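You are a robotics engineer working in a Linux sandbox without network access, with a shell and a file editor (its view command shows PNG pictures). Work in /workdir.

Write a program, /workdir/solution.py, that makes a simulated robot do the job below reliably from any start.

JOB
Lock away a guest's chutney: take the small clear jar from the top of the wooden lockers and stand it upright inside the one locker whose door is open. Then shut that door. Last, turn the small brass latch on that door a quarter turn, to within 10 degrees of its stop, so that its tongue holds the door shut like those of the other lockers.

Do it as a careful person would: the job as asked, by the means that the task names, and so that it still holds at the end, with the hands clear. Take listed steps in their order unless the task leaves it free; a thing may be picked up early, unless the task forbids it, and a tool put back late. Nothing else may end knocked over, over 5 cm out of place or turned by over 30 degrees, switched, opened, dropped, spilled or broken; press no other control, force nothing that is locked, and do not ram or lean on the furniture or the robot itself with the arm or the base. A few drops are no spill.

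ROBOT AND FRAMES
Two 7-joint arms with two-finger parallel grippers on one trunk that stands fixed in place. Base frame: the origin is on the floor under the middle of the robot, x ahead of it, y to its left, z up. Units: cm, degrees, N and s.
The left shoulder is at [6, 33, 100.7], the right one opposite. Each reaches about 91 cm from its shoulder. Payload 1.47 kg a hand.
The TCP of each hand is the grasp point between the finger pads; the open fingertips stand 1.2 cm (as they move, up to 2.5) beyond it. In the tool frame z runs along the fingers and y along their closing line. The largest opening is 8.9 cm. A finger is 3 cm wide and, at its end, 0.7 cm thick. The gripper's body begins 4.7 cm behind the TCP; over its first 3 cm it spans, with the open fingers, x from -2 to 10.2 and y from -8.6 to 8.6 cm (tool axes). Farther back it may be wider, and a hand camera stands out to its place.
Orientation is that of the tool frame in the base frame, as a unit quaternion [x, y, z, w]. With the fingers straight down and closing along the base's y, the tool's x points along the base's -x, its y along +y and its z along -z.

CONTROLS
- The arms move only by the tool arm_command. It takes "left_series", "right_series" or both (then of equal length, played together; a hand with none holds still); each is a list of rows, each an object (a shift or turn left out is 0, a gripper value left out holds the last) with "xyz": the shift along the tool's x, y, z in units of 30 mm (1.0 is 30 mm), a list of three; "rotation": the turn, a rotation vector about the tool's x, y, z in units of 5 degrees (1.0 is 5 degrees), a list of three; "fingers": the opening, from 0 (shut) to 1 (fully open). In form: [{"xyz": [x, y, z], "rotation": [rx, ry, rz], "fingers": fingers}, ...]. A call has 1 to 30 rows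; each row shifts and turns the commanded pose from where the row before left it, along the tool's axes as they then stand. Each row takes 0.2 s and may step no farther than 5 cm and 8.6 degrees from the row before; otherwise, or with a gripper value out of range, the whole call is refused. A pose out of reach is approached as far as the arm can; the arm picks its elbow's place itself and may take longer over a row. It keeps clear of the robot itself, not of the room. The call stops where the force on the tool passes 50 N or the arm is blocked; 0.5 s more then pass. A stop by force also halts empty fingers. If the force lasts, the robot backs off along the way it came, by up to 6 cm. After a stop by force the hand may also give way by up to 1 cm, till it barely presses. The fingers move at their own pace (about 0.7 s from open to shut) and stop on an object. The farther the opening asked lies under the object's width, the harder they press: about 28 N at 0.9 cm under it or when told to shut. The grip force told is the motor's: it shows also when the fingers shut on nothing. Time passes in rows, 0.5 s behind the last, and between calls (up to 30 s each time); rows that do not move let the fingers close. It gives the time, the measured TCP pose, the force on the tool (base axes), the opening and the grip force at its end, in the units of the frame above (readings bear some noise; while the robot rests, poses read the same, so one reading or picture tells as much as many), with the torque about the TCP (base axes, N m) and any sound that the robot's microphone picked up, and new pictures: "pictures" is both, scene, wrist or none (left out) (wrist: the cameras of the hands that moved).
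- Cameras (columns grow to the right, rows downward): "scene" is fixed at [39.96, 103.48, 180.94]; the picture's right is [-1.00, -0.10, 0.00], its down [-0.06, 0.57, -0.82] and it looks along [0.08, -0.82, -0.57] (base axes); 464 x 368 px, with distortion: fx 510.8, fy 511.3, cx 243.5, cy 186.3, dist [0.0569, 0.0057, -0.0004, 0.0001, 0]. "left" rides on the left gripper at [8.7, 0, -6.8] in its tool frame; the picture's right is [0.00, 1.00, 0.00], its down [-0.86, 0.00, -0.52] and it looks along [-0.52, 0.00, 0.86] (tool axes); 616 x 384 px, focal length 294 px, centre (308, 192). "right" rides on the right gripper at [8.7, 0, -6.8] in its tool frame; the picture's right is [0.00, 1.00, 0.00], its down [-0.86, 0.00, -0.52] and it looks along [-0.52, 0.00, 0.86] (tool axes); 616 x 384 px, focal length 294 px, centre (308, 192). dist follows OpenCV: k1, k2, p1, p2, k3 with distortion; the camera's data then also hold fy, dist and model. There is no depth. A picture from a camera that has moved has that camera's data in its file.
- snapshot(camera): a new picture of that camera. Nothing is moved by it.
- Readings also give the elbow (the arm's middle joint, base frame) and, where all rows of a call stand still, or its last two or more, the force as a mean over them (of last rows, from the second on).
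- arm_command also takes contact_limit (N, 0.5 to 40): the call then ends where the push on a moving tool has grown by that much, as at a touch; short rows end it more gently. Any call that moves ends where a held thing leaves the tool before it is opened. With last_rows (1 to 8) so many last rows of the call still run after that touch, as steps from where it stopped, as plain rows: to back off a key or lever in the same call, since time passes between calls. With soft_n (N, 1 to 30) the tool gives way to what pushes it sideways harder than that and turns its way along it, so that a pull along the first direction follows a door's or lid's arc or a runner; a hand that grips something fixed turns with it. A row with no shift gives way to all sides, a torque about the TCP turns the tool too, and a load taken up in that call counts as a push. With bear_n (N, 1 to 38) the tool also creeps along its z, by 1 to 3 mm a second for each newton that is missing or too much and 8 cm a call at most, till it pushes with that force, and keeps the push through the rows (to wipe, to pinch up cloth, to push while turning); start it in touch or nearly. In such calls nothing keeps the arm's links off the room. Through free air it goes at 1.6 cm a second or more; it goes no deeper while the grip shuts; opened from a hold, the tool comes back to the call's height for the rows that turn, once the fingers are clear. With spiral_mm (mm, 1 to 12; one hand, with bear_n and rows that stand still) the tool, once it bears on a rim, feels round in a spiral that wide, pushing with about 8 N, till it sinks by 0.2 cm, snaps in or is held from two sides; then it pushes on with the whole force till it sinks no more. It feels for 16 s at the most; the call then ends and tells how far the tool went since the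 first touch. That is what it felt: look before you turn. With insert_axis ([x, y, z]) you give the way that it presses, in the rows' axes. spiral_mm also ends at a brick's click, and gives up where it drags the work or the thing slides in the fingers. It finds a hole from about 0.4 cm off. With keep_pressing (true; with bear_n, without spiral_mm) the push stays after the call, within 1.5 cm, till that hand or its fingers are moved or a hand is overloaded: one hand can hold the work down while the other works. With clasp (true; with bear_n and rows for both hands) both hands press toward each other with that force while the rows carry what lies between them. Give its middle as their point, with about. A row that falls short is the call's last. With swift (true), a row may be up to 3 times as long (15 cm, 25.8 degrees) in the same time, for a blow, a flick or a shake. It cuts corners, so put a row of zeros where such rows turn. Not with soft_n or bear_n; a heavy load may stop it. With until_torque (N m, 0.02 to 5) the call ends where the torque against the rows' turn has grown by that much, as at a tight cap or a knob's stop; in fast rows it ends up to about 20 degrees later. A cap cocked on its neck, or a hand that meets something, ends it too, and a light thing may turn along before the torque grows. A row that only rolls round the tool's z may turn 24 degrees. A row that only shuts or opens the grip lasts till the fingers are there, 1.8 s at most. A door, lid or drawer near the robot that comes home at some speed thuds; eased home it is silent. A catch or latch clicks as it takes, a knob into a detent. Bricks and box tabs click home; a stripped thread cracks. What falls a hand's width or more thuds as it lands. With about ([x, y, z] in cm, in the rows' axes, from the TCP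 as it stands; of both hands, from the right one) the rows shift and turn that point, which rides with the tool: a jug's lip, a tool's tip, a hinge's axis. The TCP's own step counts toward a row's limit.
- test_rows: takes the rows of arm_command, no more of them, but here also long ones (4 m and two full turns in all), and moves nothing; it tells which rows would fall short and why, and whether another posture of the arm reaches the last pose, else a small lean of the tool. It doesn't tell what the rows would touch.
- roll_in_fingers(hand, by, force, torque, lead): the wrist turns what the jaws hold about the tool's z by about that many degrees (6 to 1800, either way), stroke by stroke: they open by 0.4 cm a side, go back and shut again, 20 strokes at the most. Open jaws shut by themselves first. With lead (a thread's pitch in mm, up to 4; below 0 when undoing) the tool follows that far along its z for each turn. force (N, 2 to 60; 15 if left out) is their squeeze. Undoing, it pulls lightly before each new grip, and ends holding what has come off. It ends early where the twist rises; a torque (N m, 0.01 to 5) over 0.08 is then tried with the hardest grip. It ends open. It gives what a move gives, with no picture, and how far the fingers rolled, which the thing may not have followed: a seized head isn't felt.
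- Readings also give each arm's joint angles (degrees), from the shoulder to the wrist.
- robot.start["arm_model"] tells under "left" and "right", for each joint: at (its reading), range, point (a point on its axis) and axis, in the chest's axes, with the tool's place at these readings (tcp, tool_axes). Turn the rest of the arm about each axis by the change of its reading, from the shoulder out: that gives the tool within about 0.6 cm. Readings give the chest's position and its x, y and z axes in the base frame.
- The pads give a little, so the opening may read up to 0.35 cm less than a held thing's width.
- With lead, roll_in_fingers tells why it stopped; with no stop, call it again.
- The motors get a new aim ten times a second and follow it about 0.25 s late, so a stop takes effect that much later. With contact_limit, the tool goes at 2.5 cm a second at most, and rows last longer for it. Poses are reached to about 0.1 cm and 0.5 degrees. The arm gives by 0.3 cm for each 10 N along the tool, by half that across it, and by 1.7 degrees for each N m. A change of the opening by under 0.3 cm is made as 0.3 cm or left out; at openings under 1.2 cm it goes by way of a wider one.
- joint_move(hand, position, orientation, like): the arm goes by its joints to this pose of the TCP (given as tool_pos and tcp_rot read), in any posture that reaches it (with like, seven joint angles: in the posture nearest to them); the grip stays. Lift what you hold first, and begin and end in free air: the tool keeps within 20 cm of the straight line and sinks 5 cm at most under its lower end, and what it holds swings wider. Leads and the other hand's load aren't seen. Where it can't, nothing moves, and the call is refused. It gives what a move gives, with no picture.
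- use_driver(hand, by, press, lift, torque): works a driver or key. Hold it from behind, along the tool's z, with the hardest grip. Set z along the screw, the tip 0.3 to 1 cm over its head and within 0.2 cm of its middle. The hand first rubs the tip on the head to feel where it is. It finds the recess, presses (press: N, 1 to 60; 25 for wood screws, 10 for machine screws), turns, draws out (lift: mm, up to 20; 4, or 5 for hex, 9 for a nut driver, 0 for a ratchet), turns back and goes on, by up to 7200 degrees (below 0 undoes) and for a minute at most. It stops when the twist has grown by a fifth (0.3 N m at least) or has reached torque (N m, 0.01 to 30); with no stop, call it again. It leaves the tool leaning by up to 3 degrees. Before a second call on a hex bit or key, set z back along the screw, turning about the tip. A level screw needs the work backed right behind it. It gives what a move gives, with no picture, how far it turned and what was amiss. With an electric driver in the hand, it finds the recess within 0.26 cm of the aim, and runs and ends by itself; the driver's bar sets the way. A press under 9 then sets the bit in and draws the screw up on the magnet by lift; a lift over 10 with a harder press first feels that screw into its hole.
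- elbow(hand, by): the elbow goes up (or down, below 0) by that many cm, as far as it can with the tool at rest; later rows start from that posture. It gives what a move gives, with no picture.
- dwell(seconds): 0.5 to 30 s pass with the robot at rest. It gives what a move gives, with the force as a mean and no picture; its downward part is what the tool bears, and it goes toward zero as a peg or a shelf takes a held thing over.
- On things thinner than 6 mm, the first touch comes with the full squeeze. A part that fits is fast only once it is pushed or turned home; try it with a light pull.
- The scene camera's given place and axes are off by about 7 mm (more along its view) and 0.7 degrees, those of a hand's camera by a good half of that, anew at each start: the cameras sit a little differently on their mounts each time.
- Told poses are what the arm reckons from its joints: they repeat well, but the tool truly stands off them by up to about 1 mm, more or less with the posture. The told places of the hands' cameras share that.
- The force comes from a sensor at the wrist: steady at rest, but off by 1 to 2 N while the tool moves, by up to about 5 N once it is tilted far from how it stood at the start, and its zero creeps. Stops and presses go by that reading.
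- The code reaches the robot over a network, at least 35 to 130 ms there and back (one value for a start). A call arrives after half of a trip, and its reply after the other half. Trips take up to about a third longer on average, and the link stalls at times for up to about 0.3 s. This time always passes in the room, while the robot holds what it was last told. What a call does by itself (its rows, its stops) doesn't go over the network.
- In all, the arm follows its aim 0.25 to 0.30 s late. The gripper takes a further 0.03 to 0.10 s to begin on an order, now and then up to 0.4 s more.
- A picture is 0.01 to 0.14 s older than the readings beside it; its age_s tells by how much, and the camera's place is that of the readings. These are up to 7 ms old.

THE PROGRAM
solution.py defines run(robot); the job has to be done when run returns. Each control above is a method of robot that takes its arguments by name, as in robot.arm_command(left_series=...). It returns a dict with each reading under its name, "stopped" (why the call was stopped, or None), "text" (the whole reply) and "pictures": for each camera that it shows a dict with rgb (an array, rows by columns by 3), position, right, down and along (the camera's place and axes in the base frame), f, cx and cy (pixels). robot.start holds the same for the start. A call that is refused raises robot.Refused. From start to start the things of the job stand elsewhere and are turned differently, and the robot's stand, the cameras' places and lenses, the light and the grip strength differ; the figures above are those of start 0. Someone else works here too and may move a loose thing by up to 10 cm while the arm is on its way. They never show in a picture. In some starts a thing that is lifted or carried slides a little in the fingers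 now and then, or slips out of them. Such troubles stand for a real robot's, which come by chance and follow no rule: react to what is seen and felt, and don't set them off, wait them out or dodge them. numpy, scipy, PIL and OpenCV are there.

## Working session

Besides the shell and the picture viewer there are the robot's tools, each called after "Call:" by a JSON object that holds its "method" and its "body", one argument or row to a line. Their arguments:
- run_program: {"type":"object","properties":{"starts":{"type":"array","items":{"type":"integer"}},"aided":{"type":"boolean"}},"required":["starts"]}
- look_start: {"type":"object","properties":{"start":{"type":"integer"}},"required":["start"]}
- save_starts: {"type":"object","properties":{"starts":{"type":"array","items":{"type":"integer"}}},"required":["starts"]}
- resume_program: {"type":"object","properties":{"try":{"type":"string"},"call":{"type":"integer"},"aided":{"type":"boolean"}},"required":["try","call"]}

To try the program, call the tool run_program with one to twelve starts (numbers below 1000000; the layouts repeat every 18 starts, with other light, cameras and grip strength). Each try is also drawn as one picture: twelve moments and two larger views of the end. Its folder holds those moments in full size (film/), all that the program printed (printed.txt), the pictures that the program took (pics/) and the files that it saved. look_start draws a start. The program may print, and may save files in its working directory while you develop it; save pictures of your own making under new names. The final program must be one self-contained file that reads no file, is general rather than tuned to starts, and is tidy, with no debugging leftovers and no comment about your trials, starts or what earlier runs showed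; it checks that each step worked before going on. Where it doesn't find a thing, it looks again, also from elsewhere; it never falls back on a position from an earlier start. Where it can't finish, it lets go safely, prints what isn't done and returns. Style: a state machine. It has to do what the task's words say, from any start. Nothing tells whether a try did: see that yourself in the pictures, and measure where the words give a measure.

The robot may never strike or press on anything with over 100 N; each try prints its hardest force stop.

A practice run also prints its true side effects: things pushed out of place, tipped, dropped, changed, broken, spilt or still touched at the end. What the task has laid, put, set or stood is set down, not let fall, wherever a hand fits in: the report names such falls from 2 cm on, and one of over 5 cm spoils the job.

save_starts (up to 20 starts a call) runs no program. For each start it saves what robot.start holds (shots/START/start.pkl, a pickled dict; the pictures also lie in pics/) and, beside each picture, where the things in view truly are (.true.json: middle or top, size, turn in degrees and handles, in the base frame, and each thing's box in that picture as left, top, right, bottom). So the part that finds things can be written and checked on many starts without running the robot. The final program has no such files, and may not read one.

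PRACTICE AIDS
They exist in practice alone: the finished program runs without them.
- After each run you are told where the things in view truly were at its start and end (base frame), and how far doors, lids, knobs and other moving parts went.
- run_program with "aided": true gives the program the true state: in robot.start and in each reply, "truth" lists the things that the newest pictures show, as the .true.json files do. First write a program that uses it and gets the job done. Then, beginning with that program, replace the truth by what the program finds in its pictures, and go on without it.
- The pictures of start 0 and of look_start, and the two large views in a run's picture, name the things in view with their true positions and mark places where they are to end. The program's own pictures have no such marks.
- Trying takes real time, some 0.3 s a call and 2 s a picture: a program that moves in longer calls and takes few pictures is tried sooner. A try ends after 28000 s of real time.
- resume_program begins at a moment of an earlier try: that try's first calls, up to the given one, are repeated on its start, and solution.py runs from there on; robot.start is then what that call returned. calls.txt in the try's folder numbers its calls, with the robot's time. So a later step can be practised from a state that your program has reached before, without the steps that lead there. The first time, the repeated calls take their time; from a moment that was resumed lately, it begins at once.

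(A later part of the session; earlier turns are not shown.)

```bash
cd /workdir && cat src/f_job.py
```

```text
class State(Enum):
    SURVEY = "find the lockers and their open door"
    SEEK = "find the jar"
    FETCH = "take the jar"
    CARRY = "carry the jar"
    SET_DOWN = "set the jar down"
    SHUT = "shut the door"
    LATCH = "turn the latch"
    CLEAR = "take the hands away"
    DONE = "stop"


class Job:
    """The state machine. Each state does one step, checks it, and names the next; a setback leads to an earlier one."""

    AFTER_SETBACK = {State.SURVEY: State.SURVEY, State.SEEK: State.SEEK, State.FETCH: State.SEEK,
                     State.CARRY: State.SEEK, State.SET_DOWN: State.SEEK, State.SHUT: State.SHUT,
                     State.LATCH: State.SHUT, State.CLEAR: State.CLEAR}
    PATIENCE = 7
    # The clearance asked for, and the margin round loose things. As a last resort a finger may graze the tin.
    FETCH_MARGINS = ((1.2, 0.3), (0.5, 0.3), (0.1, -1.5))

    def __init__(self, robot):
        self.body, self.rng = Body(robot), np.random.default_rng(0)
        self.views = [self.body.view(camera, robot.start["pictures"][camera]) for camera in CAMERAS]
        self.mishaps = Setback, robot.Refused, ValueError, cv2.error
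        self.lockers = self.jar = self.tin = None
        self.hand, self.space, self.choices = HANDS[0], None, None      # of the plan under way
        self.grip, self.legs = BY_WALL, []      # how the jar is held, and the legs still to go with it
        self.laden = False                      # whether the hand has the jar
        self.trail, self.sag = [], 0.0          # the poses that it has come through, and how far it has slid down
        self.to_do = ["the jar is not in the locker", "the door is not shut", "the latch is not turned"]

    def run(self):
        state, setbacks = State.SURVEY, Counter()
        while state is not State.DONE:
            try:
                state = getattr(self, state.name.lower())()
            except self.mishaps as mishap:
                print(f"Setback in trying to {state.value}: {mishap}.")
                setbacks[state] += 1
                if (self.space is not None and not self.let_go()) or setbacks[State.CLEAR] > 2:
                    state = State.DONE
                else:
                    state = self.AFTER_SETBACK[state] if setbacks[state] < self.PATIENCE else State.CLEAR
        print("Not done: " + "; ".join(self.to_do) + "." if self.to_do else "Done: the jar is locked away.")

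    # The states.

    def survey(self):
        views, self.views = self.views or self.glance_around(), []
        self.body.mounts.update({camera: np.zeros(6) for camera in CAMERAS})
        lockers = fit_lockers(guess_lockers(views, self.rng), views, (24, 14, 8, 5, 3))
        whole, door = agreement(lockers, views)
        if whole < 0.4 or door < 0.35:
            raise Setback(f"only {whole:.0%} of their outline and {door:.0%} of the door's match the pictures")
        self.lockers, self.views = lockers, views
        DBG(f"Lockers at ({lockers.x:.1f}, {lockers.y:.1f}), turned {lockers.yaw:.1f}; door {lockers.bay + 1} is open by {lockers.swing:.0f}.")
        return State.SEEK

    def seek(self):
        inside = (12, self.lockers.middle, SHELF_Z + 6)
        looks = [((14, -20, 109), 0), ((14, -30, 109), -35), ((14, -20, 109), 35), ((8, -62, 109), 0),
                 (inside, 20), (inside, 0)]
        if self.jar is not None and self.jar[2] == SHELF_Z:
            looks.reverse()
        views, self.views = self.views or self.look(), []
        seen = self.note_things(views)
        settled = seen and self.tin is not None
        for target, heading in looks:
            if not settled and self.take_up(look_task(target, heading), WIDEST):
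                settled = seen = self.note_things(self.look()) or seen
        if not seen:
            print("The jar is seen upright neither on the lockers nor in the open one.")
            return State.CLEAR
        DBG(f"Jar upright at {self.jar[:2].round(1)} {'on the lockers' if self.jar[2] == TOP_Z else 'in the locker'}.")
        if self.jar[2] == TOP_Z or self.jar[0] < 8:
            return State.FETCH
        self.to_do = self.to_do[-2:]
        return State.SHUT

    def fetch(self):
        ways = [(stow_task, BY_WALL), (stow_task, BY_WALL_NARROWLY),
                (shift_task, BY_LID), (shift_task, BY_WALL_NARROWLY)]
        if self.jar[2] == SHELF_Z:
            ways = [(deepen_task, BY_WALL_NARROWLY), (deepen_task, BY_LID)]
        for (need, margin), (task, self.grip) in product(self.FETCH_MARGINS, ways):
            if self.take_up(task(self.grip, self.jar, self.things()), self.grip.opening, need, margin):
                break
        else:
            raise Setback("no clear way to it was found")
        for step in range(APPROACH_STEPS + 1):
            was = self.jar
            if not self.note_things([self.body.view(self.hand)] if step else self.look()):
                raise Setback("it isn't seen where it was")
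            if np.linalg.norm(self.jar - was) > (0.8 if step else 2.5):
                raise Setback(f"it is {np.linalg.norm(self.jar - was):.1f} cm from where it was")
            space = replace(self.space, things=self.things(margin))
            _, approach, lift, *rest = task(self.grip, self.jar, self.things()).legs(space, self.choices)
            if step < APPROACH_STEPS:
                self.check([replace(approach, poses=approach.poses[:, step:]), lift, *rest], need)
                self.go(approach.poses[0, step])
        self.body.grip(self.hand, 0)
        if abs(self.body.opening(self.hand) - self.grip.width) > 0.9:
            raise Setback(f"the fingers shut to {self.body.opening(self.hand):.1f} cm")
        self.legs = [replace(lift, space=rest[0].space), *rest]
        self.laden, self.trail, self.sag = True, [lift.poses[0, -1]], 0.0
        return State.CARRY

    def carry(self):
        while self.legs[0].space.jar is not None:
            poses = self.legs.pop(0).poses[0]
            self.go(raised(poses, np.where(poses[:, 2] > TOP_Z, self.sag, max(0.0, self.sag - 1))), step=4.5)
            self.trail.extend(poses)
            foot, _ = self.see_hold()
            if self.sag > 1.5 and level_under(foot) == TOP_Z:
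                raise Setback(f"it has slid down {self.sag:.1f} cm in the fingers")
        return State.SET_DOWN

    def set_down(self):
        self.lower()
        for leg in self.legs[1:]:
            self.go(raised(leg.poses[0], self.sag))
            self.views.append(self.body.view(self.hand))
        return State.SEEK

    def shut(self):
        if not any(self.take_up(shut_task(), 0.0, need) for need in (1.2, 0.5)):
            raise Setback("no clear way behind it was found")
        _, behind, arc, leave = shut_legs(self.space, self.choices)
        home = arc.poses[0, -1]
        try:
            self.go(np.vstack([behind.poses[0], arc.poses[0, arc.swings > 4]]), step=1.0)
            touched = self.touch(home + [1.5, 0, 0, 0, 0, 0], DOOR_PRESS)
        finally:
            self.note_door()
        short = home[0] - self.where()[0]
        if not touched:
            raise Setback("it wasn't felt to meet its frame")
        if short > 1.0:
            raise Setback(f"it stopped {short:.1f} cm short of its frame")
        x, y, _ = self.lockers.to_base([-short, 0, 0])      # touch tells better than pictures where the front is
        self.lockers = replace(self.lockers, x=x, y=y, swing=0.0)
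        DBG("   short", round(short, 2))
        self.go(leave.poses[0])
        self.to_do = self.to_do[-1:]
        return State.LATCH

    def latch(self):
        pivot = np.array([self.lockers.hinge[1] + LATCH_Y, LATCH_Z])
        if not any(self.take_up(latch_task(pivot), LATCH_OPENING, need) for need in (1.2, 0.5)):
            raise Setback("no clear way to it was found")
        pivot, turned = self.see_latch(pivot)
        self.go(along(self.latch_pose(pivot, turned), -3.0), step=1.0)
        pivot, turned = self.see_latch(pivot)
        if self.touch(self.latch_pose(pivot, turned), 6.0):
            raise Setback("the fingers met something on their way to its wing")
        at_rest = self.body.feel(self.hand)
        self.body.grip(self.hand, 0)
        if not 0.3 < self.body.opening(self.hand) < 1.1:
            raise Setback(f"the fingers shut to {self.body.opening(self.hand):.1f} cm")
        self.twist(pivot, turned, at_rest)
        self.body.grip(self.hand, LATCH_OPENING)
        self.go(along(self.where(), -self.choices[0, 2]), step=1.0)
        _, turned = self.see_latch(pivot)
        if turned < 84:
            raise Setback(f"it is turned by {turned} degrees only")
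        self.to_do = []
        return State.CLEAR

    def clear(self):
        if self.space is not None:
            self.back_off(self.hand)
            self.park(self.hand)
        return State.DONE

    # Looking.

    def look(self):
        return [self.body.view(camera) for camera in ("scene", self.hand)]

    def glance_around(self):
        """New pictures from all cameras, those of the hands from a little elsewhere."""
        for hand, side in zip(HANDS, (1, -1)):
            position, axes = self.body.pose(hand)
            inward = unit((self.body.arms[hand].point[0] - position) * [1, 1, 0])
            self.body.slide(hand, position + 3 * inward + 3 * UP, turn_z(15 * side) @ axes, contact_limit=6.0)
        return [self.body.view(camera) for camera in CAMERAS]

    def note_things(self, views):
        """Note where the jar and the tin stand. Gives whether the jar was seen."""
        jar, tin = find_jar(self.lockers, views), find_tin(self.lockers, views)
        self.jar, self.tin = self.jar if jar is None else jar, self.tin if tin is None else tin
        return jar is not None

    def note_door(self):
        """The door has swung at least as far as the fingertips have pushed it."""
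        x, y, _ = along(self.where(), 2.4)[:3] - self.lockers.hinge
        self.lockers = replace(self.lockers, swing=np.clip(np.degrees(np.arctan2(-x, -y)), 0, self.lockers.swing))

    def things(self, margin=0.3, with_jar=False):
        """The loose things as cylinders to keep clear of."""
        known = [(self.tin, TIN_RADIUS, TIN_HEIGHT), (self.jar if with_jar else None, JAR_RADIUS, JAR_HEIGHT)]
        return tuple((*place, radius + margin, height) for place, radius, height in known if place is not None)

    def see_hold(self):
        """Where the foot of the jar in the hand is, and whether its lid was seen. Notes how far it has slid down."""
        if not self.body.holds(self.hand, 4.0):
            raise Setback("it is no longer in the hand")
        gripped = raised(along(self.where(), GRIP_DEPTH), -self.grip.height(self.choices[0, 1]))[:3]
        view = self.body.view(self.hand)
        sights = [fit_lid(view, self.lockers.to_base(gripped - UP * drop), 3.0) for drop in (self.sag, 2.0, 4.0, 6.0)]
        foot, fit = max(sights, key=lambda sight: sight[1])
        DBG("   hold", self.where()[:3], self.lockers.from_base(foot) - gripped, round(float(fit), 2), self.body.opening(self.hand))
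        if fit < 0.5:
            return gripped - UP * self.sag, False
        self.sag = max(0.0, gripped[2] - foot[2])
        return self.lockers.from_base(foot), True

    def see_latch(self, pivot):
        sight = find_latch(self.lockers, self.body.view(self.hand), pivot)
        if sight is None:
            raise Setback("it isn't seen on the door")
        return sight

    # Handling.

    def where(self):
        return self.lockers.hand_pose(*self.body.pose(self.hand))

    def go(self, poses, step=2.0):
        self.body.move(self.hand, *self.lockers.tool_pose(poses), step)

    def touch(self, pose, force):
        """Creep toward a pose. Gives whether the hand met something."""
        return bool(self.body.slide(self.hand, *self.lockers.tool_pose(pose), step=0.25, contact_limit=force))

    def lower(self):
        """Lower the held jar till it stands, and open the hand."""
        touched = False
        for _ in range(4):
            foot, seen = self.see_hold()
            level = level_under(foot)
            if level is None:
                break
            self.jar = np.array([*foot[:2], level])
            if touched and (foot[2] < level + 0.6 or not seen):
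                self.body.grip(self.hand, self.grip.opening)
                self.laden = False
                return
            touched = self.touch(raised(self.where(), min(level - foot[2], 0) - 1.2), 3.0)
        raise Setback("it doesn't come to stand")

    def latch_pose(self, pivot, turned):
        tilt, flipped, _ = self.choices.T
        return latch_poses(pivot, [turned], tilt, flipped)[0, 0]

    def twist(self, pivot, turned, at_rest):
        """Turn the gripped latch in strides till it resists, giving way to sideways force.

        The door is kept lightly pressed home, or the tongue would catch on the edge of the frame.
        """
        wanted = at_rest - DOOR_PRESS * turn_z(self.lockers.yaw)[:, 0]
        _, upright = self.lockers.tool_pose(self.latch_pose(pivot, 0))
        stalls = 0
        while turned < 100 and stalls < (4 if turned < 86 else 1):
            stride = 14 if turned < 75 and not stalls else 5
            before, _ = self.lockers.tool_pose(self.latch_pose(pivot, turned))
            after, axes = self.lockers.tool_pose(self.latch_pose(pivot, turned + stride))
            relief = axes @ (ARM_GIVE * ((self.body.feel(self.hand) - wanted) @ axes))
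            position = self.body.pose(self.hand)[0] + relief + after - before
            if self.body.slide(self.hand, position, axes, step=stride / 12, until_torque=0.2):
                turned = np.degrees(Rotation.from_matrix(upright.T @ self.body.pose(self.hand)[1]).magnitude())
                stalls += 1
            else:
                turned += stride

    def put_back(self):
        """Retrace the way till the held jar is over the top or the shelf, and set it down there."""
        while self.trail and level_under(self.see_hold()[0]) is None:
            self.go(raised(np.array(self.trail[:-4:-1]), self.sag))
            del self.trail[-3:]
        self.lower()

    def let_go(self):
        """After a setback: put down what the hand holds, open it and draw it back. Gives whether that worked."""
        for _ in range(4):
            try:
                if self.laden and self.body.holds(self.hand, 4.0):
                    self.put_back()
                self.laden, self.views = False, []
                if self.body.opening(self.hand) > 0.3:
                    self.body.grip(self.hand, self.body.opening(self.hand) + 2.0)
                self.note_things(self.look())
                self.back_off(self.hand, least=5.0)
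                return True
            except self.mishaps as mishap:
                print(f"Setback in letting go: {mishap}.")
        return False

    # Getting about.

    def check(self, legs, need):
        """Rehearse legs from the posture that the arm really has."""
        gap, cost, _ = rehearse(self.body.arms[self.hand], self.body.joints(self.hand)[None], legs)
        if np.isinf(cost[0]) or gap[0] < min(0.2, need - 0.3):
            raise Setback("the way on isn't clear")

    def surroundings(self, hand):
        """The space for free moves of one arm, with the other as it stands."""
        return Space(self.lockers, self.things(with_jar=True), self.body.shape(other(hand)), self.body.opening(hand),
                     wary=True, berth=6.0)

    def back_off(self, hand, least=0.0):
        """Draw a hand back by that much at least, and on into the open."""
        pose = self.lockers.hand_pose(*self.body.pose(hand))
        poses, _ = way_out(self.body.arms[hand], self.body.joints(hand), pose, self.surroundings(hand), self.rng, least)
        if len(poses) > 1:
            self.body.move(hand, *self.lockers.tool_pose(poses[1:]), step=1.5)

    def travel(self, hand, goal):
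        """Bring an arm to a posture: by its joints through the open, then in straight lines. Gives whether it did."""
        arm, space = self.body.arms[hand], self.surroundings(hand)
        end = self.lockers.hand_pose(*(part[0] for part in arm.tool(goal[None])))
        poses, gate = way_out(arm, goal, end, space, self.rng)
        for berth in (space.berth, space.berth, space.berth / 2, 0.0):
            self.back_off(hand)
            way = route(arm, replace(space, berth=berth), self.body.joints(hand), gate, self.rng)
            DBG("   route", hand, berth, way and len(way), space.clearance(arm, np.array([self.body.joints(hand), gate, goal])))
            if way and self.body.travel(hand, way):
                if len(poses) > 1:
                    self.body.move(hand, *self.lockers.tool_pose(poses[-2::-1]))
                return True
        return False

    def park(self, hand):
        rest = rest_posture(self.body.arms[hand], self.lockers, self.body.joints(hand))
        if np.abs(rest - self.body.joints(hand)).max() > 8 and not self.travel(hand, rest):
            raise Setback(f"no way to park the {hand} arm was found")

    def take_up(self, task, opening, need=1.2, margin=0.3):
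        """Plan a task for either arm, park the other, and go to its first pose. Gives whether that could be done."""
        self.back_off(self.hand)
        plans = []
        for hand, arm in self.body.arms.items():
            idle = other(hand)
            rest = rest_posture(self.body.arms[idle], self.lockers, self.body.joints(idle))
            space = Space(self.lockers, self.things(margin), self.body.shape(idle, rest))
            plans += [(plan, space) for plan in search(arm, self.body.joints(hand), space, task, self.rng, need)[:9:4]]
        for plan, space in sorted(plans, key=lambda pair: pair[0].cost):
            DBG("   plan", plan.arm.hand, plan.choices, plan.q, round(plan.cost, 1), round(plan.clearance, 1))
            self.park(other(plan.arm.hand))
            self.hand, self.space, self.choices = plan.arm.hand, space, plan.choices[None]
            self.set_fingers(min(opening, self.body.opening(self.hand)))
            if self.travel(self.hand, plan.q):
                self.set_fingers(opening)
                self.check(task.legs(space, self.choices), need)
                return True
        return False

    def set_fingers(self, opening):
        """Bring the empty fingers to an opening."""
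        if abs(self.body.opening(self.hand) - opening) > 0.3:
            self.body.grip(self.hand, opening)
        if abs(self.body.opening(self.hand) - opening) > 0.8:
            raise Setback("something is in the fingers' way")


def run(robot):
    Job(robot).run()
```

```bash
cd /workdir && cat src/d_wthings.py && cat src/c_paths.py
```

```text
# Finding the jar, the tin and the latch.

def drum(radius, low, high):
    """Points round both ends of a cylinder along z."""
    angles = np.linspace(0, 2 * np.pi, 48, endpoint=False)
    return np.vstack([columns(radius * np.cos(angles), radius * np.sin(angles), z) for z in (low, high)])


def blobs(colour, count):
    """The middles of the thickest patches of a colour."""
    depth = cv2.distanceTransform(np.pad(colour > 0.5, 1).astype(np.uint8), cv2.DIST_L2, 5)[1:-1, 1:-1].copy()
    for _ in range(count):
        _, radius, _, middle = cv2.minMaxLoc(depth)
        if radius < 2.5:
            return
        yield np.array(middle, float)
        cv2.circle(depth, middle, int(2 * radius), 0, -1)


def on_plane(view, pixel, point, normal=UP):
    origin, ray = view.rays(pixel)
    return origin + ray * ((point - origin) @ normal) / (ray @ normal)


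def fit_lid(view, foot, height_play):
    """Lay an upright jar's lid on a yellow patch. Gives the jar's foot and the share of the outline that fits."""
    lid = drum(LID_RADIUS, JAR_HEIGHT - LID_HEIGHT, JAR_HEIGHT)
    height = foot[2]
    for share in (0.6, 0.4, 0.2, 0.1, 0.05):
        pixels = view.project(foot + lid)
        radius = np.ptp(pixels, axis=0).max() / 2
        if not 4 < radius < 300:
            return foot, 0.0
        ring = cv2.convexHull(pixels.astype(np.float32), returnPoints=False)[:, 0]
        pixels, reach = pixels[ring], max(3, int(share * radius))
        normals = unit(np.roll(pixels, -1, 0) - np.roll(pixels, 1, 0))[:, ::-1] * [1, -1]
        seen, found = view.edges(pixels, normals, view.yellow, reach)
        found &= view.framed(seen)

        def gaps(place):
            return ((view.project(place + lid[ring]) - seen) * normals).sum(1)[found]

        def misfit(place):
            return np.r_[soften(gaps(place), reach / 4), (place[2] - height) / height_play]

        foot = least_squares(misfit, foot).x
    return foot, (np.abs(gaps(foot)) < 1 + 0.02 * radius).sum() / max(view.framed(pixels).sum(), 0.5 * len(ring))


def find_jar(lockers, views):
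    """Where the jar stands upright on the lockers or in the open one, from the nearest good sight of it; or None."""
    sights = []
    for view in views:
        for middle, level in product(blobs(view.yellow, 6), (TOP_Z, SHELF_Z) if view.camera in HANDS else (TOP_Z,)):
            foot = on_plane(view, middle, UP * (level + JAR_HEIGHT - LID_HEIGHT / 2)) * [1, 1, 0] + UP * level
            if over_lockers(lockers, foot):
                foot, fit = fit_lid(view, foot, 0.1)
                x, y, z = lockers.from_base(foot)
                if fit > 0.5 and abs(z - level) < 0.6 and (level == TOP_Z or abs(y - lockers.middle) < 12):
                    sights.append((np.linalg.norm(foot - view.place()[0]) / fit, x, y, level))
    return np.array(min(sights)[1:]) if sights else None


def over_lockers(lockers, point):
    x, y, _ = lockers.from_base(point)
    return -2 < x < WALL_X + 4 and CARCASS[2] - 4 < y < CARCASS[3] + 4


def match(view, solids, inside, outside, reach):
    """Shift the silhouette of convex solids to where it holds most of `inside` with least of `outside` round it.

    Gives the shift in pixels and its score, which is 1 at best.
    """
    outlines = [view.project(solid) for solid in solids]
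    low = np.floor(np.vstack(outlines).min(0)).astype(int) - 7
    high = np.ceil(np.vstack(outlines).max(0)).astype(int) + 7
    if (high - low).max() > 600:
        return np.zeros(2), 0.0
    shape = np.zeros((high - low)[::-1], np.uint8)
    for outline in outlines:
        cv2.fillConvexPoly(shape, cv2.convexHull(np.round((outline - low) * 16).astype(np.int32)), 1, shift=4)
    border = cv2.dilate(shape, np.ones((11, 11), np.uint8)) - shape
    window = np.mgrid[low[0] - reach:high[0] + reach, low[1] - reach:high[1] + reach].T.astype(np.float32)
    distance = np.linalg.norm(np.vstack(solids).mean(0) - view.place()[0])
    unhidden = (view.robot_distance(window[::4, ::4]) > distance).astype(np.float32)
    visible = view.framed(window, 0) * cv2.resize(unhidden, window.shape[1::-1], interpolation=cv2.INTER_NEAREST)

    def mean(colour, mask):
        mask = mask.astype(np.float32)
        seen = cv2.matchTemplate(visible, mask, cv2.TM_CCORR)
        patch = visible * cv2.remap(colour, window.copy(), None, cv2.INTER_NEAREST)
        return cv2.matchTemplate(patch, mask, cv2.TM_CCORR) / np.maximum(seen, 0.5 * mask.sum())

    _, score, _, place = cv2.minMaxLoc(mean(inside, shape) - mean(outside, border))
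    return np.array(place, float) - reach, score


def find_tin(lockers, views):
    """Where the green tin stands on top of the lockers, from the nearest good sight of it; or None."""
    tin, sights = drum(TIN_RADIUS, -TIN_HEIGHT / 2, TIN_HEIGHT / 2), []
    for view in views:
        for pixel in blobs(cv2.dilate(view.green, np.ones((7, 7), np.uint8)), 2):
            middle, score = on_plane(view, pixel, UP * (TOP_Z + TIN_HEIGHT / 2)), 0.0
            for reach in (5.0, 2.0, 1.0):
                distance = np.linalg.norm(middle - view.place()[0])
                if not over_lockers(lockers, middle) or distance < 12:
                    break
                shift, score = match(view, [middle + tin], 0.4 * view.green + 0.6 - 1.2 * view.wood, view.green,
                                     int(reach * view.focal[0] / distance) + 1)
                middle = on_plane(view, view.project(middle) + shift, middle)
            else:
                pixels = view.project(middle + tin)
                in_sight = (view.framed(pixels) & (view.robot_distance(pixels) > distance)).mean()
                if score > 0.5 and in_sight > 0.75 and match(view, [middle + tin], view.green, view.green, 0)[1] > 0.15:
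                    sights.append((distance, *lockers.from_base(middle)[:2], TOP_Z))
    return np.array(min(sights)[1:]) if sights else None


def find_latch(lockers, view, pivot):
    """The latch near that pivot (Y, Z) on the shut door: its pivot, and how far it is turned from upright; or None."""
    corners = np.stack(np.meshgrid(*np.reshape(WING, (3, 2))), -1).reshape(-1, 3)
    rose = drum(ROSE_RADIUS, 0.0, 0.2)[:, ::-1]
    place, sights = np.array([0.0, *pivot]), []
    reach = int(1.5 * view.focal[0] / np.linalg.norm(lockers.to_base(place) - view.place()[0]))
    for turned in range(-15, 111, 3):
        wing = Rotation.from_euler("x", -turned, degrees=True).apply(corners)
        solids = [lockers.to_base(place + solid) for solid in (wing, rose)]
        shift, score = match(view, solids, view.brass, view.brass, reach)
        sights.append((score, turned, *shift))
    score, turned, *shift = max(sights)
    middle = lockers.to_base(place - [0.5, 0, 0])
    found = lockers.from_base(on_plane(view, view.project(middle) + shift, middle, turn_z(lockers.yaw)[:, 0]))
    return (found[1:], turned) if score > 0.55 else None
# The hand's paths.

STANDOFF = 13.0         # from the jar, where the hand begins to close in
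APPROACH_STEPS = 5      # with a look before each
LIFT = 3.0              # of the carried jar over the top and the shelf
GRIP_DEPTH = 0.7        # of the jar's axis beyond the TCP
LATCH_OPENING = 3.0


@dataclass(frozen=True)
class Grip:
    """A way to take the jar: the pads' height above its foot at low and steep pitch, its width there, the opening."""
    heights: tuple
    width: float
    opening: float

    def height(self, pitch):
        return np.interp(pitch, [26, 40], self.heights)

    def pose(self, foot, heading, pitch, roll=0.0):
        """The hand's pose when it holds a jar whose foot is at that place."""
        x, y, z = np.moveaxis(np.asarray(foot, float), -1, 0)
        return along(columns(x, y, z + self.height(pitch), heading, pitch, roll), -GRIP_DEPTH)


BY_WALL = Grip((3.8, 5.7), 6.2, WIDEST)
BY_WALL_NARROWLY = Grip((3.8, 5.7), 6.2, 7.7)
BY_LID = Grip((9.0, 9.3), 5.4, 7.2)


def along(poses, distance):
    """Hand poses moved along their fingers."""
    moved = np.array(poses, float)
    moved[..., :3] += hand_axes(*np.moveaxis(moved[..., 3:], -1, 0))[..., 2] * np.asarray(distance, float)[..., None]
    return moved


def raised(poses, height):
    return poses + columns(0, 0, height, 0, 0, 0)


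def carrying(space, grip, pitch):
    """The space for a hand that holds the jar."""
    return replace(space, opening=grip.width, jar=grip.height(pitch))


def look_legs(space, target, choices):
    """A pose from which the hand's camera looks at the target."""
    heading, dip, distance = choices.T
    camera = along(columns(*target, heading, dip, 0), -distance)[:, :3]
    pitch = dip - CAMERA_DIP
    return [Leg(columns(*(camera - hand_axes(heading, pitch, 0 * pitch) @ CAMERA).T, heading, pitch, 0)[:, None],
                replace(space, wary=True), slack=-2.0)]


def fetch_legs(space, grip, jar, heading, pitch, roll=0.0):
    """Stop above and before the jar, close in along the fingers, and lift it."""
    hold = grip.pose(jar, heading, pitch, roll)
    ready = along(hold, -STANDOFF)
    lookout = raised(ready, np.maximum(0, jar[2] + 17.5 - ready[:, 2]))
    space = replace(space, opening=grip.opening)
    approach = np.concatenate([line(lookout, along(hold, -9), 2), line(along(hold, -9), hold, APPROACH_STEPS - 2)], 1)
    return [Leg(lookout[:, None], replace(space, wary=True), slack=-1.0), Leg(approach, space, slack=0.6),
            Leg(raised(hold, LIFT)[:, None], replace(space, opening=grip.width), slack=0.6)]


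def release_legs(space, grip, down):
    """Touch down, and draw the open hand off the jar."""
    return [Leg(down[:, None], replace(space, opening=grip.width), slack=0.8),
            Leg(line(down, raised(along(down, -8), 1), 2), replace(space, opening=grip.opening), slack=0.8)]


def shift_legs(space, grip, jar, choices):
    """Fetch the jar and set it down on another spot at the same level."""
    heading, pitch, flipped, spot_x, spot_y, rise = choices.T
    roll = 180 * np.round(flipped)
    legs = fetch_legs(space, grip, jar, heading, pitch, roll)
    lifted = legs[-1].poses[:, -1]
    down = grip.pose(columns(spot_x, spot_y, jar[2]), heading, pitch, roll)
    away, over = raised(lifted, rise) - [1.5, 0, 0, 0, 0, 0], raised(down, LIFT + rise)
    held = carrying(space, grip, pitch)
    return [*legs, Leg(line(lifted, away, 3), held, slack=1.4), Leg(line(away, over, 6), held, slack=0.6),
            Leg(line(over, raised(down, LIFT), 3), held, slack=0.6), *release_legs(space, grip, down)]


def stow_legs(space, grip, jar, choices):
    """Fetch the jar, draw it out over the front, lower it, set it down in the locker, and bring the hand out."""
    heading, pitch, heading_in, depth, side, rise, drift, shortcut = choices.T
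    legs = fetch_legs(space, grip, jar, heading, pitch)
    lifted = legs[-1].poses[:, -1]
    middle = space.lockers.middle + side
    front = columns(-6.5, middle - 0.5 * np.tan(np.radians(heading_in)) * (depth + 6.5), SHELF_Z + LIFT + 2)
    down, before = grip.pose(columns(depth, middle, SHELF_Z), heading_in, pitch), grip.pose(front, heading_in, pitch)
    facing = np.radians(heading)
    free = lifted + columns(-3 * np.cos(facing), -3 * np.sin(facing), rise, 0, 0, 0)
    run = np.maximum(free[:, 0] - before[:, 0], 0)
    out = free + columns(-run, run * drift, 0, (heading_in - heading) / 2, 0, 0)
    above = raised(before, TOP_Z - SHELF_Z - LIFT - 4)
    above += shortcut[:, None] * ((out + before) / 2 - above)
    held = carrying(space, grip, pitch)
    legs += [Leg(line(lifted, free, 3), held, slack=1.4), Leg(line(free, out, 6), held),
             Leg(np.concatenate([line(out, above, 6), line(above, before, 6)], 1), held),
             Leg(line(before, raised(down, LIFT), 5), held), *release_legs(space, grip, down)]
    return [*legs, Leg(line(legs[-1].poses[:, -1], raised(before, 2), 3), legs[-1].space)]


def push_poses(lockers, swings, choices, gap=0.0):
    """Poses in which the shut fingertips stand that far off the door's outer face, as it swings."""
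    radius, slant_open, slant_shut, pitch_open, pitch_shut, roll = (c[:, None] for c in choices.T)
    share = np.clip(swings / max(lockers.swing, 30.0), 0, 1)
    slant, pitch = slant_shut + share * (slant_open - slant_shut), pitch_shut + share * (pitch_open - pitch_shut)
    axes = hand_axes(slant, pitch, roll + 0 * pitch)
    corners = np.array([(x, y, 2.42) for x in (-1.45, 1.45) for y in (-0.7, 0.7)])
    lead = (axes[..., 0, :] @ corners.T).max(-1)
    tcp = columns(DOOR[0] - 0.1 - lead - gap, -radius - 2.4 * axes[..., 1, 2], DOOR[5] - 2.8 - 2.4 * axes[..., 2, 2])
    tcp = np.einsum("kab,nkb->nka", turn_z(-swings), tcp) + lockers.hinge
    return np.concatenate([tcp, columns(slant - swings, pitch, roll)], -1)


def shut_legs(space, choices):
    """Come in behind the door, sweep it shut, and draw back."""
    lockers = space.lockers
    fist = replace(space, opening=0.0)
    swings = np.linspace(lockers.swing, 0, 15)
    arc = push_poses(lockers, swings, choices)
    behind = push_poses(lockers, swings[:1], choices, gap=4.0)[:, 0]
    off = push_poses(lockers, swings[-1:], choices, gap=4.0)[:, 0]
    ready = along(behind, -5)
    return [Leg(ready[:, None], fist, slack=-1.5), Leg(line(ready, behind, 2), fist),
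            Leg(arc, replace(fist, touching=True), swings),
            Leg(np.stack([off, along(off, -5)], 1), fist, np.zeros(2))]


def latch_poses(latch, turns, tilt, flipped):
    """Poses of a hand that holds the latch's wing as it is turned.

    The hand may be tilted in the plane of the wing, so the pads stay flat on it.
    """
    upright = hand_axes(0 * tilt, tilt, 180.0 * np.round(flipped))
    axes = Rotation.from_euler("x", -np.asarray(turns, float), degrees=True).as_matrix() @ upright[:, None]
    lean = np.radians(np.abs(tilt))[:, None]
    tips = columns(-0.7 - 1.1 * np.sin(lean), latch[0], latch[1])
    tcp = tips - 2.45 * axes[..., 2] + (0.6 * axes[..., 2] * [0, 1, 1]) / np.cos(lean)[..., None]
    return np.concatenate([tcp, hand_angles(axes)], -1)


def latch_legs(space, latch, choices):
    """Close in on the latch, turn it with some travel to spare, and draw back."""
    tilt, flipped, standoff = choices.T
    arc = latch_poses(latch, np.linspace(0, 102, 11), tilt, flipped)
    ready = along(arc[:, 0], -standoff)
    narrow = replace(space, opening=LATCH_OPENING)
    busy = replace(narrow, touching=True)
    return [Leg(ready[:, None], narrow), Leg(line(ready, arc[:, 0], 2), busy, slack=1.0),
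            Leg(arc[:, 1:], busy, slack=1.0), Leg(line(arc[:, -2], along(arc[:, -2], -standoff), 2), busy, slack=1.0)]


@dataclass(frozen=True)
class Task:
    """A family of paths: legs(space, choices), the range of each choice, and a cost for choices less liked."""
    legs: object
    bounds: tuple
    liking: object


def look_task(target, heading):
    def liking(choices):
        facing, dip, distance = choices.T
        return ((facing - heading) / 12) ** 2 + ((dip - 50) / 15) ** 2 + ((distance - 45) / 8) ** 2

    return Task(lambda space, choices: look_legs(space, target, choices), ((-70, 70), (25, 80), (30, 55)), liking)


def stow_task(grip, jar, _):
    """A shallow hand grips lowest, and a low, short way leaves the jar least far to fall."""
    def liking(choices):
        _, pitch, _, depth, side, rise, _, shortcut = choices.T
        return ((pitch - 25) / 9) ** 2 + ((depth - 14) / 5) ** 2 + (side / 6) ** 2 + rise / 2 - shortcut

    bounds = (-75, 75), (18, 48), (-35, 35), (10, 15.5), (-4, 4), (0, 12), (-1, 1), (0, 1)
    return Task(lambda space, choices: stow_legs(space, grip, jar, choices), bounds, liking)


def shift_task(grip, jar, things):
    """Out of a tight corner to a spot near the front, where the open hand has room."""
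    def liking(choices):
        _, _, flipped, spot_x, spot_y, rise = choices.T
        obstacles = [(KEY_CHEST[0] + 2, KEY_CHEST[3] - 4), *(thing[:2] for thing in things)]
        room = np.min([np.hypot(spot_x - 4 - x, spot_y - y) for x, y in obstacles], 0)
        return np.maximum(0, 16 - room) ** 2 / 2 + rise / 2 + 2 * np.round(flipped)

    bounds = (-90, 90), (20, 90 if grip is BY_LID else 62), (0, 1), (8.5, 13), (-38, -6), (0, 12)
    return Task(lambda space, choices: shift_legs(space, grip, jar, choices), bounds, liking)


def deepen_task(grip, jar, _):
    """From the locker's threshold farther in."""
    def liking(choices):
        _, pitch, _, spot_x, _, _ = choices.T
        return ((pitch - 25) / 9) ** 2 + ((spot_x - 14) / 5) ** 2

    bounds = (-35, 35), (18, 48), (0, 0), (10, 14), (jar[1] - 3, jar[1] + 3), (0, 0)
    return Task(lambda space, choices: shift_legs(space, grip, jar, choices), bounds, liking)


def shut_task():
    def liking(choices):
        radius, _, slant_shut, _, pitch_shut, _ = choices.T
        return ((radius - 23) / 6) ** 2 + (slant_shut / 45) ** 2 + ((pitch_shut - 30) / 40) ** 2

    return Task(shut_legs, ((16, 26), (-60, 60), (-45, 45), (10, 80), (10, 65), (-180, 180)), liking)


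def latch_task(pivot):
    def liking(choices):
        tilt, flipped, standoff = choices.T
        return np.abs(tilt) / 2 + np.round(flipped) + (7 - standoff) / 2

    return Task(lambda space, choices: latch_legs(space, pivot, choices), ((-30, 30), (0, 1), (3.5, 7)), liking)


def way_out(arm, q, pose, space, rng, least=0.0, count=600):
    """Poses from a hand's own into the open, and the posture there.

    The way goes back along the fingers, by that much at least, and then aside. Where there is none, the hand stays.
    """
    if not least and space.clearance(arm, q[None])[0] > 2:
        return pose[None], q
    close = replace(space, berth=0.0)
    close = replace(close, wary=close.clearance(arm, q[None])[0] > 0.5)
    slack = max(0.0, 0.5 - close.clearance(arm, q[None])[0])
    drawn = rng.uniform(0, 10, count)
    back = along(np.tile(pose, (count, 1)), -drawn)
    shifts = rng.uniform([-16, -12, -3, 0, 0, 0], [3, 12, 18, 0, 0, 0], (count, 6))
    aside = back + shifts * rng.uniform(0, 1.3, (count, 1))
    legs = [Leg(line(pose, back, 3), close, slack=slack), Leg(line(back, aside, 6), close, slack=slack)]
    gaps, cost, ends = rehearse(arm, np.tile(q, (count, 1)), legs)
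    cost += 100 * np.maximum(0, 0.3 - gaps) + 5 * np.maximum(0, least - drawn)
    cost += np.linalg.norm(aside - pose, axis=1) / 5 + 4 * np.maximum(0, 3 - space.clearance(arm, ends))
    best = np.argmin(cost)
    return (np.array([pose, back[best], aside[best]]), ends[best]) if np.isfinite(cost[best]) else (pose[None], q)


def rest_posture(arm, lockers, q_now):
    """A folded posture near the present one that leaves the room before the open locker to the other arm."""
    shapes = [(-20, 0, 60, 0, 120), (-12, 0, 35, 0, 130), (-35, 0, 80, 0, 130)]
    roll = np.clip(q_now[6], -150, 150)
    q = np.array([(turn, *shape, roll) for turn in range(-160, 161, 10) for shape in shapes], float)
    centres, radii = arm.balls(q, np.vstack([PALM, finger_balls(8.9)]))
    beyond_elbow = np.r_[arm.ball_link, np.full(len(radii) - len(arm.ball_link), 6)] > 2
    y = lockers.hinge[1]
    work = box_distance(lockers.from_base(centres[:, beyond_elbow]), [(-40, 25, y - 45, y + 20, 70, 145)]).min(1)
    inward = (centres[:, beyond_elbow, 1] * np.sign(arm.point[0, 1])).min(1)
    worth = np.minimum(work, 15) + np.minimum(inward, 22) / 2 + 4 * np.minimum(Space(lockers).clearance(arm, q), 9)
    return q[np.argmax(worth - np.abs(q - q_now).sum(1) / 60)]
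```

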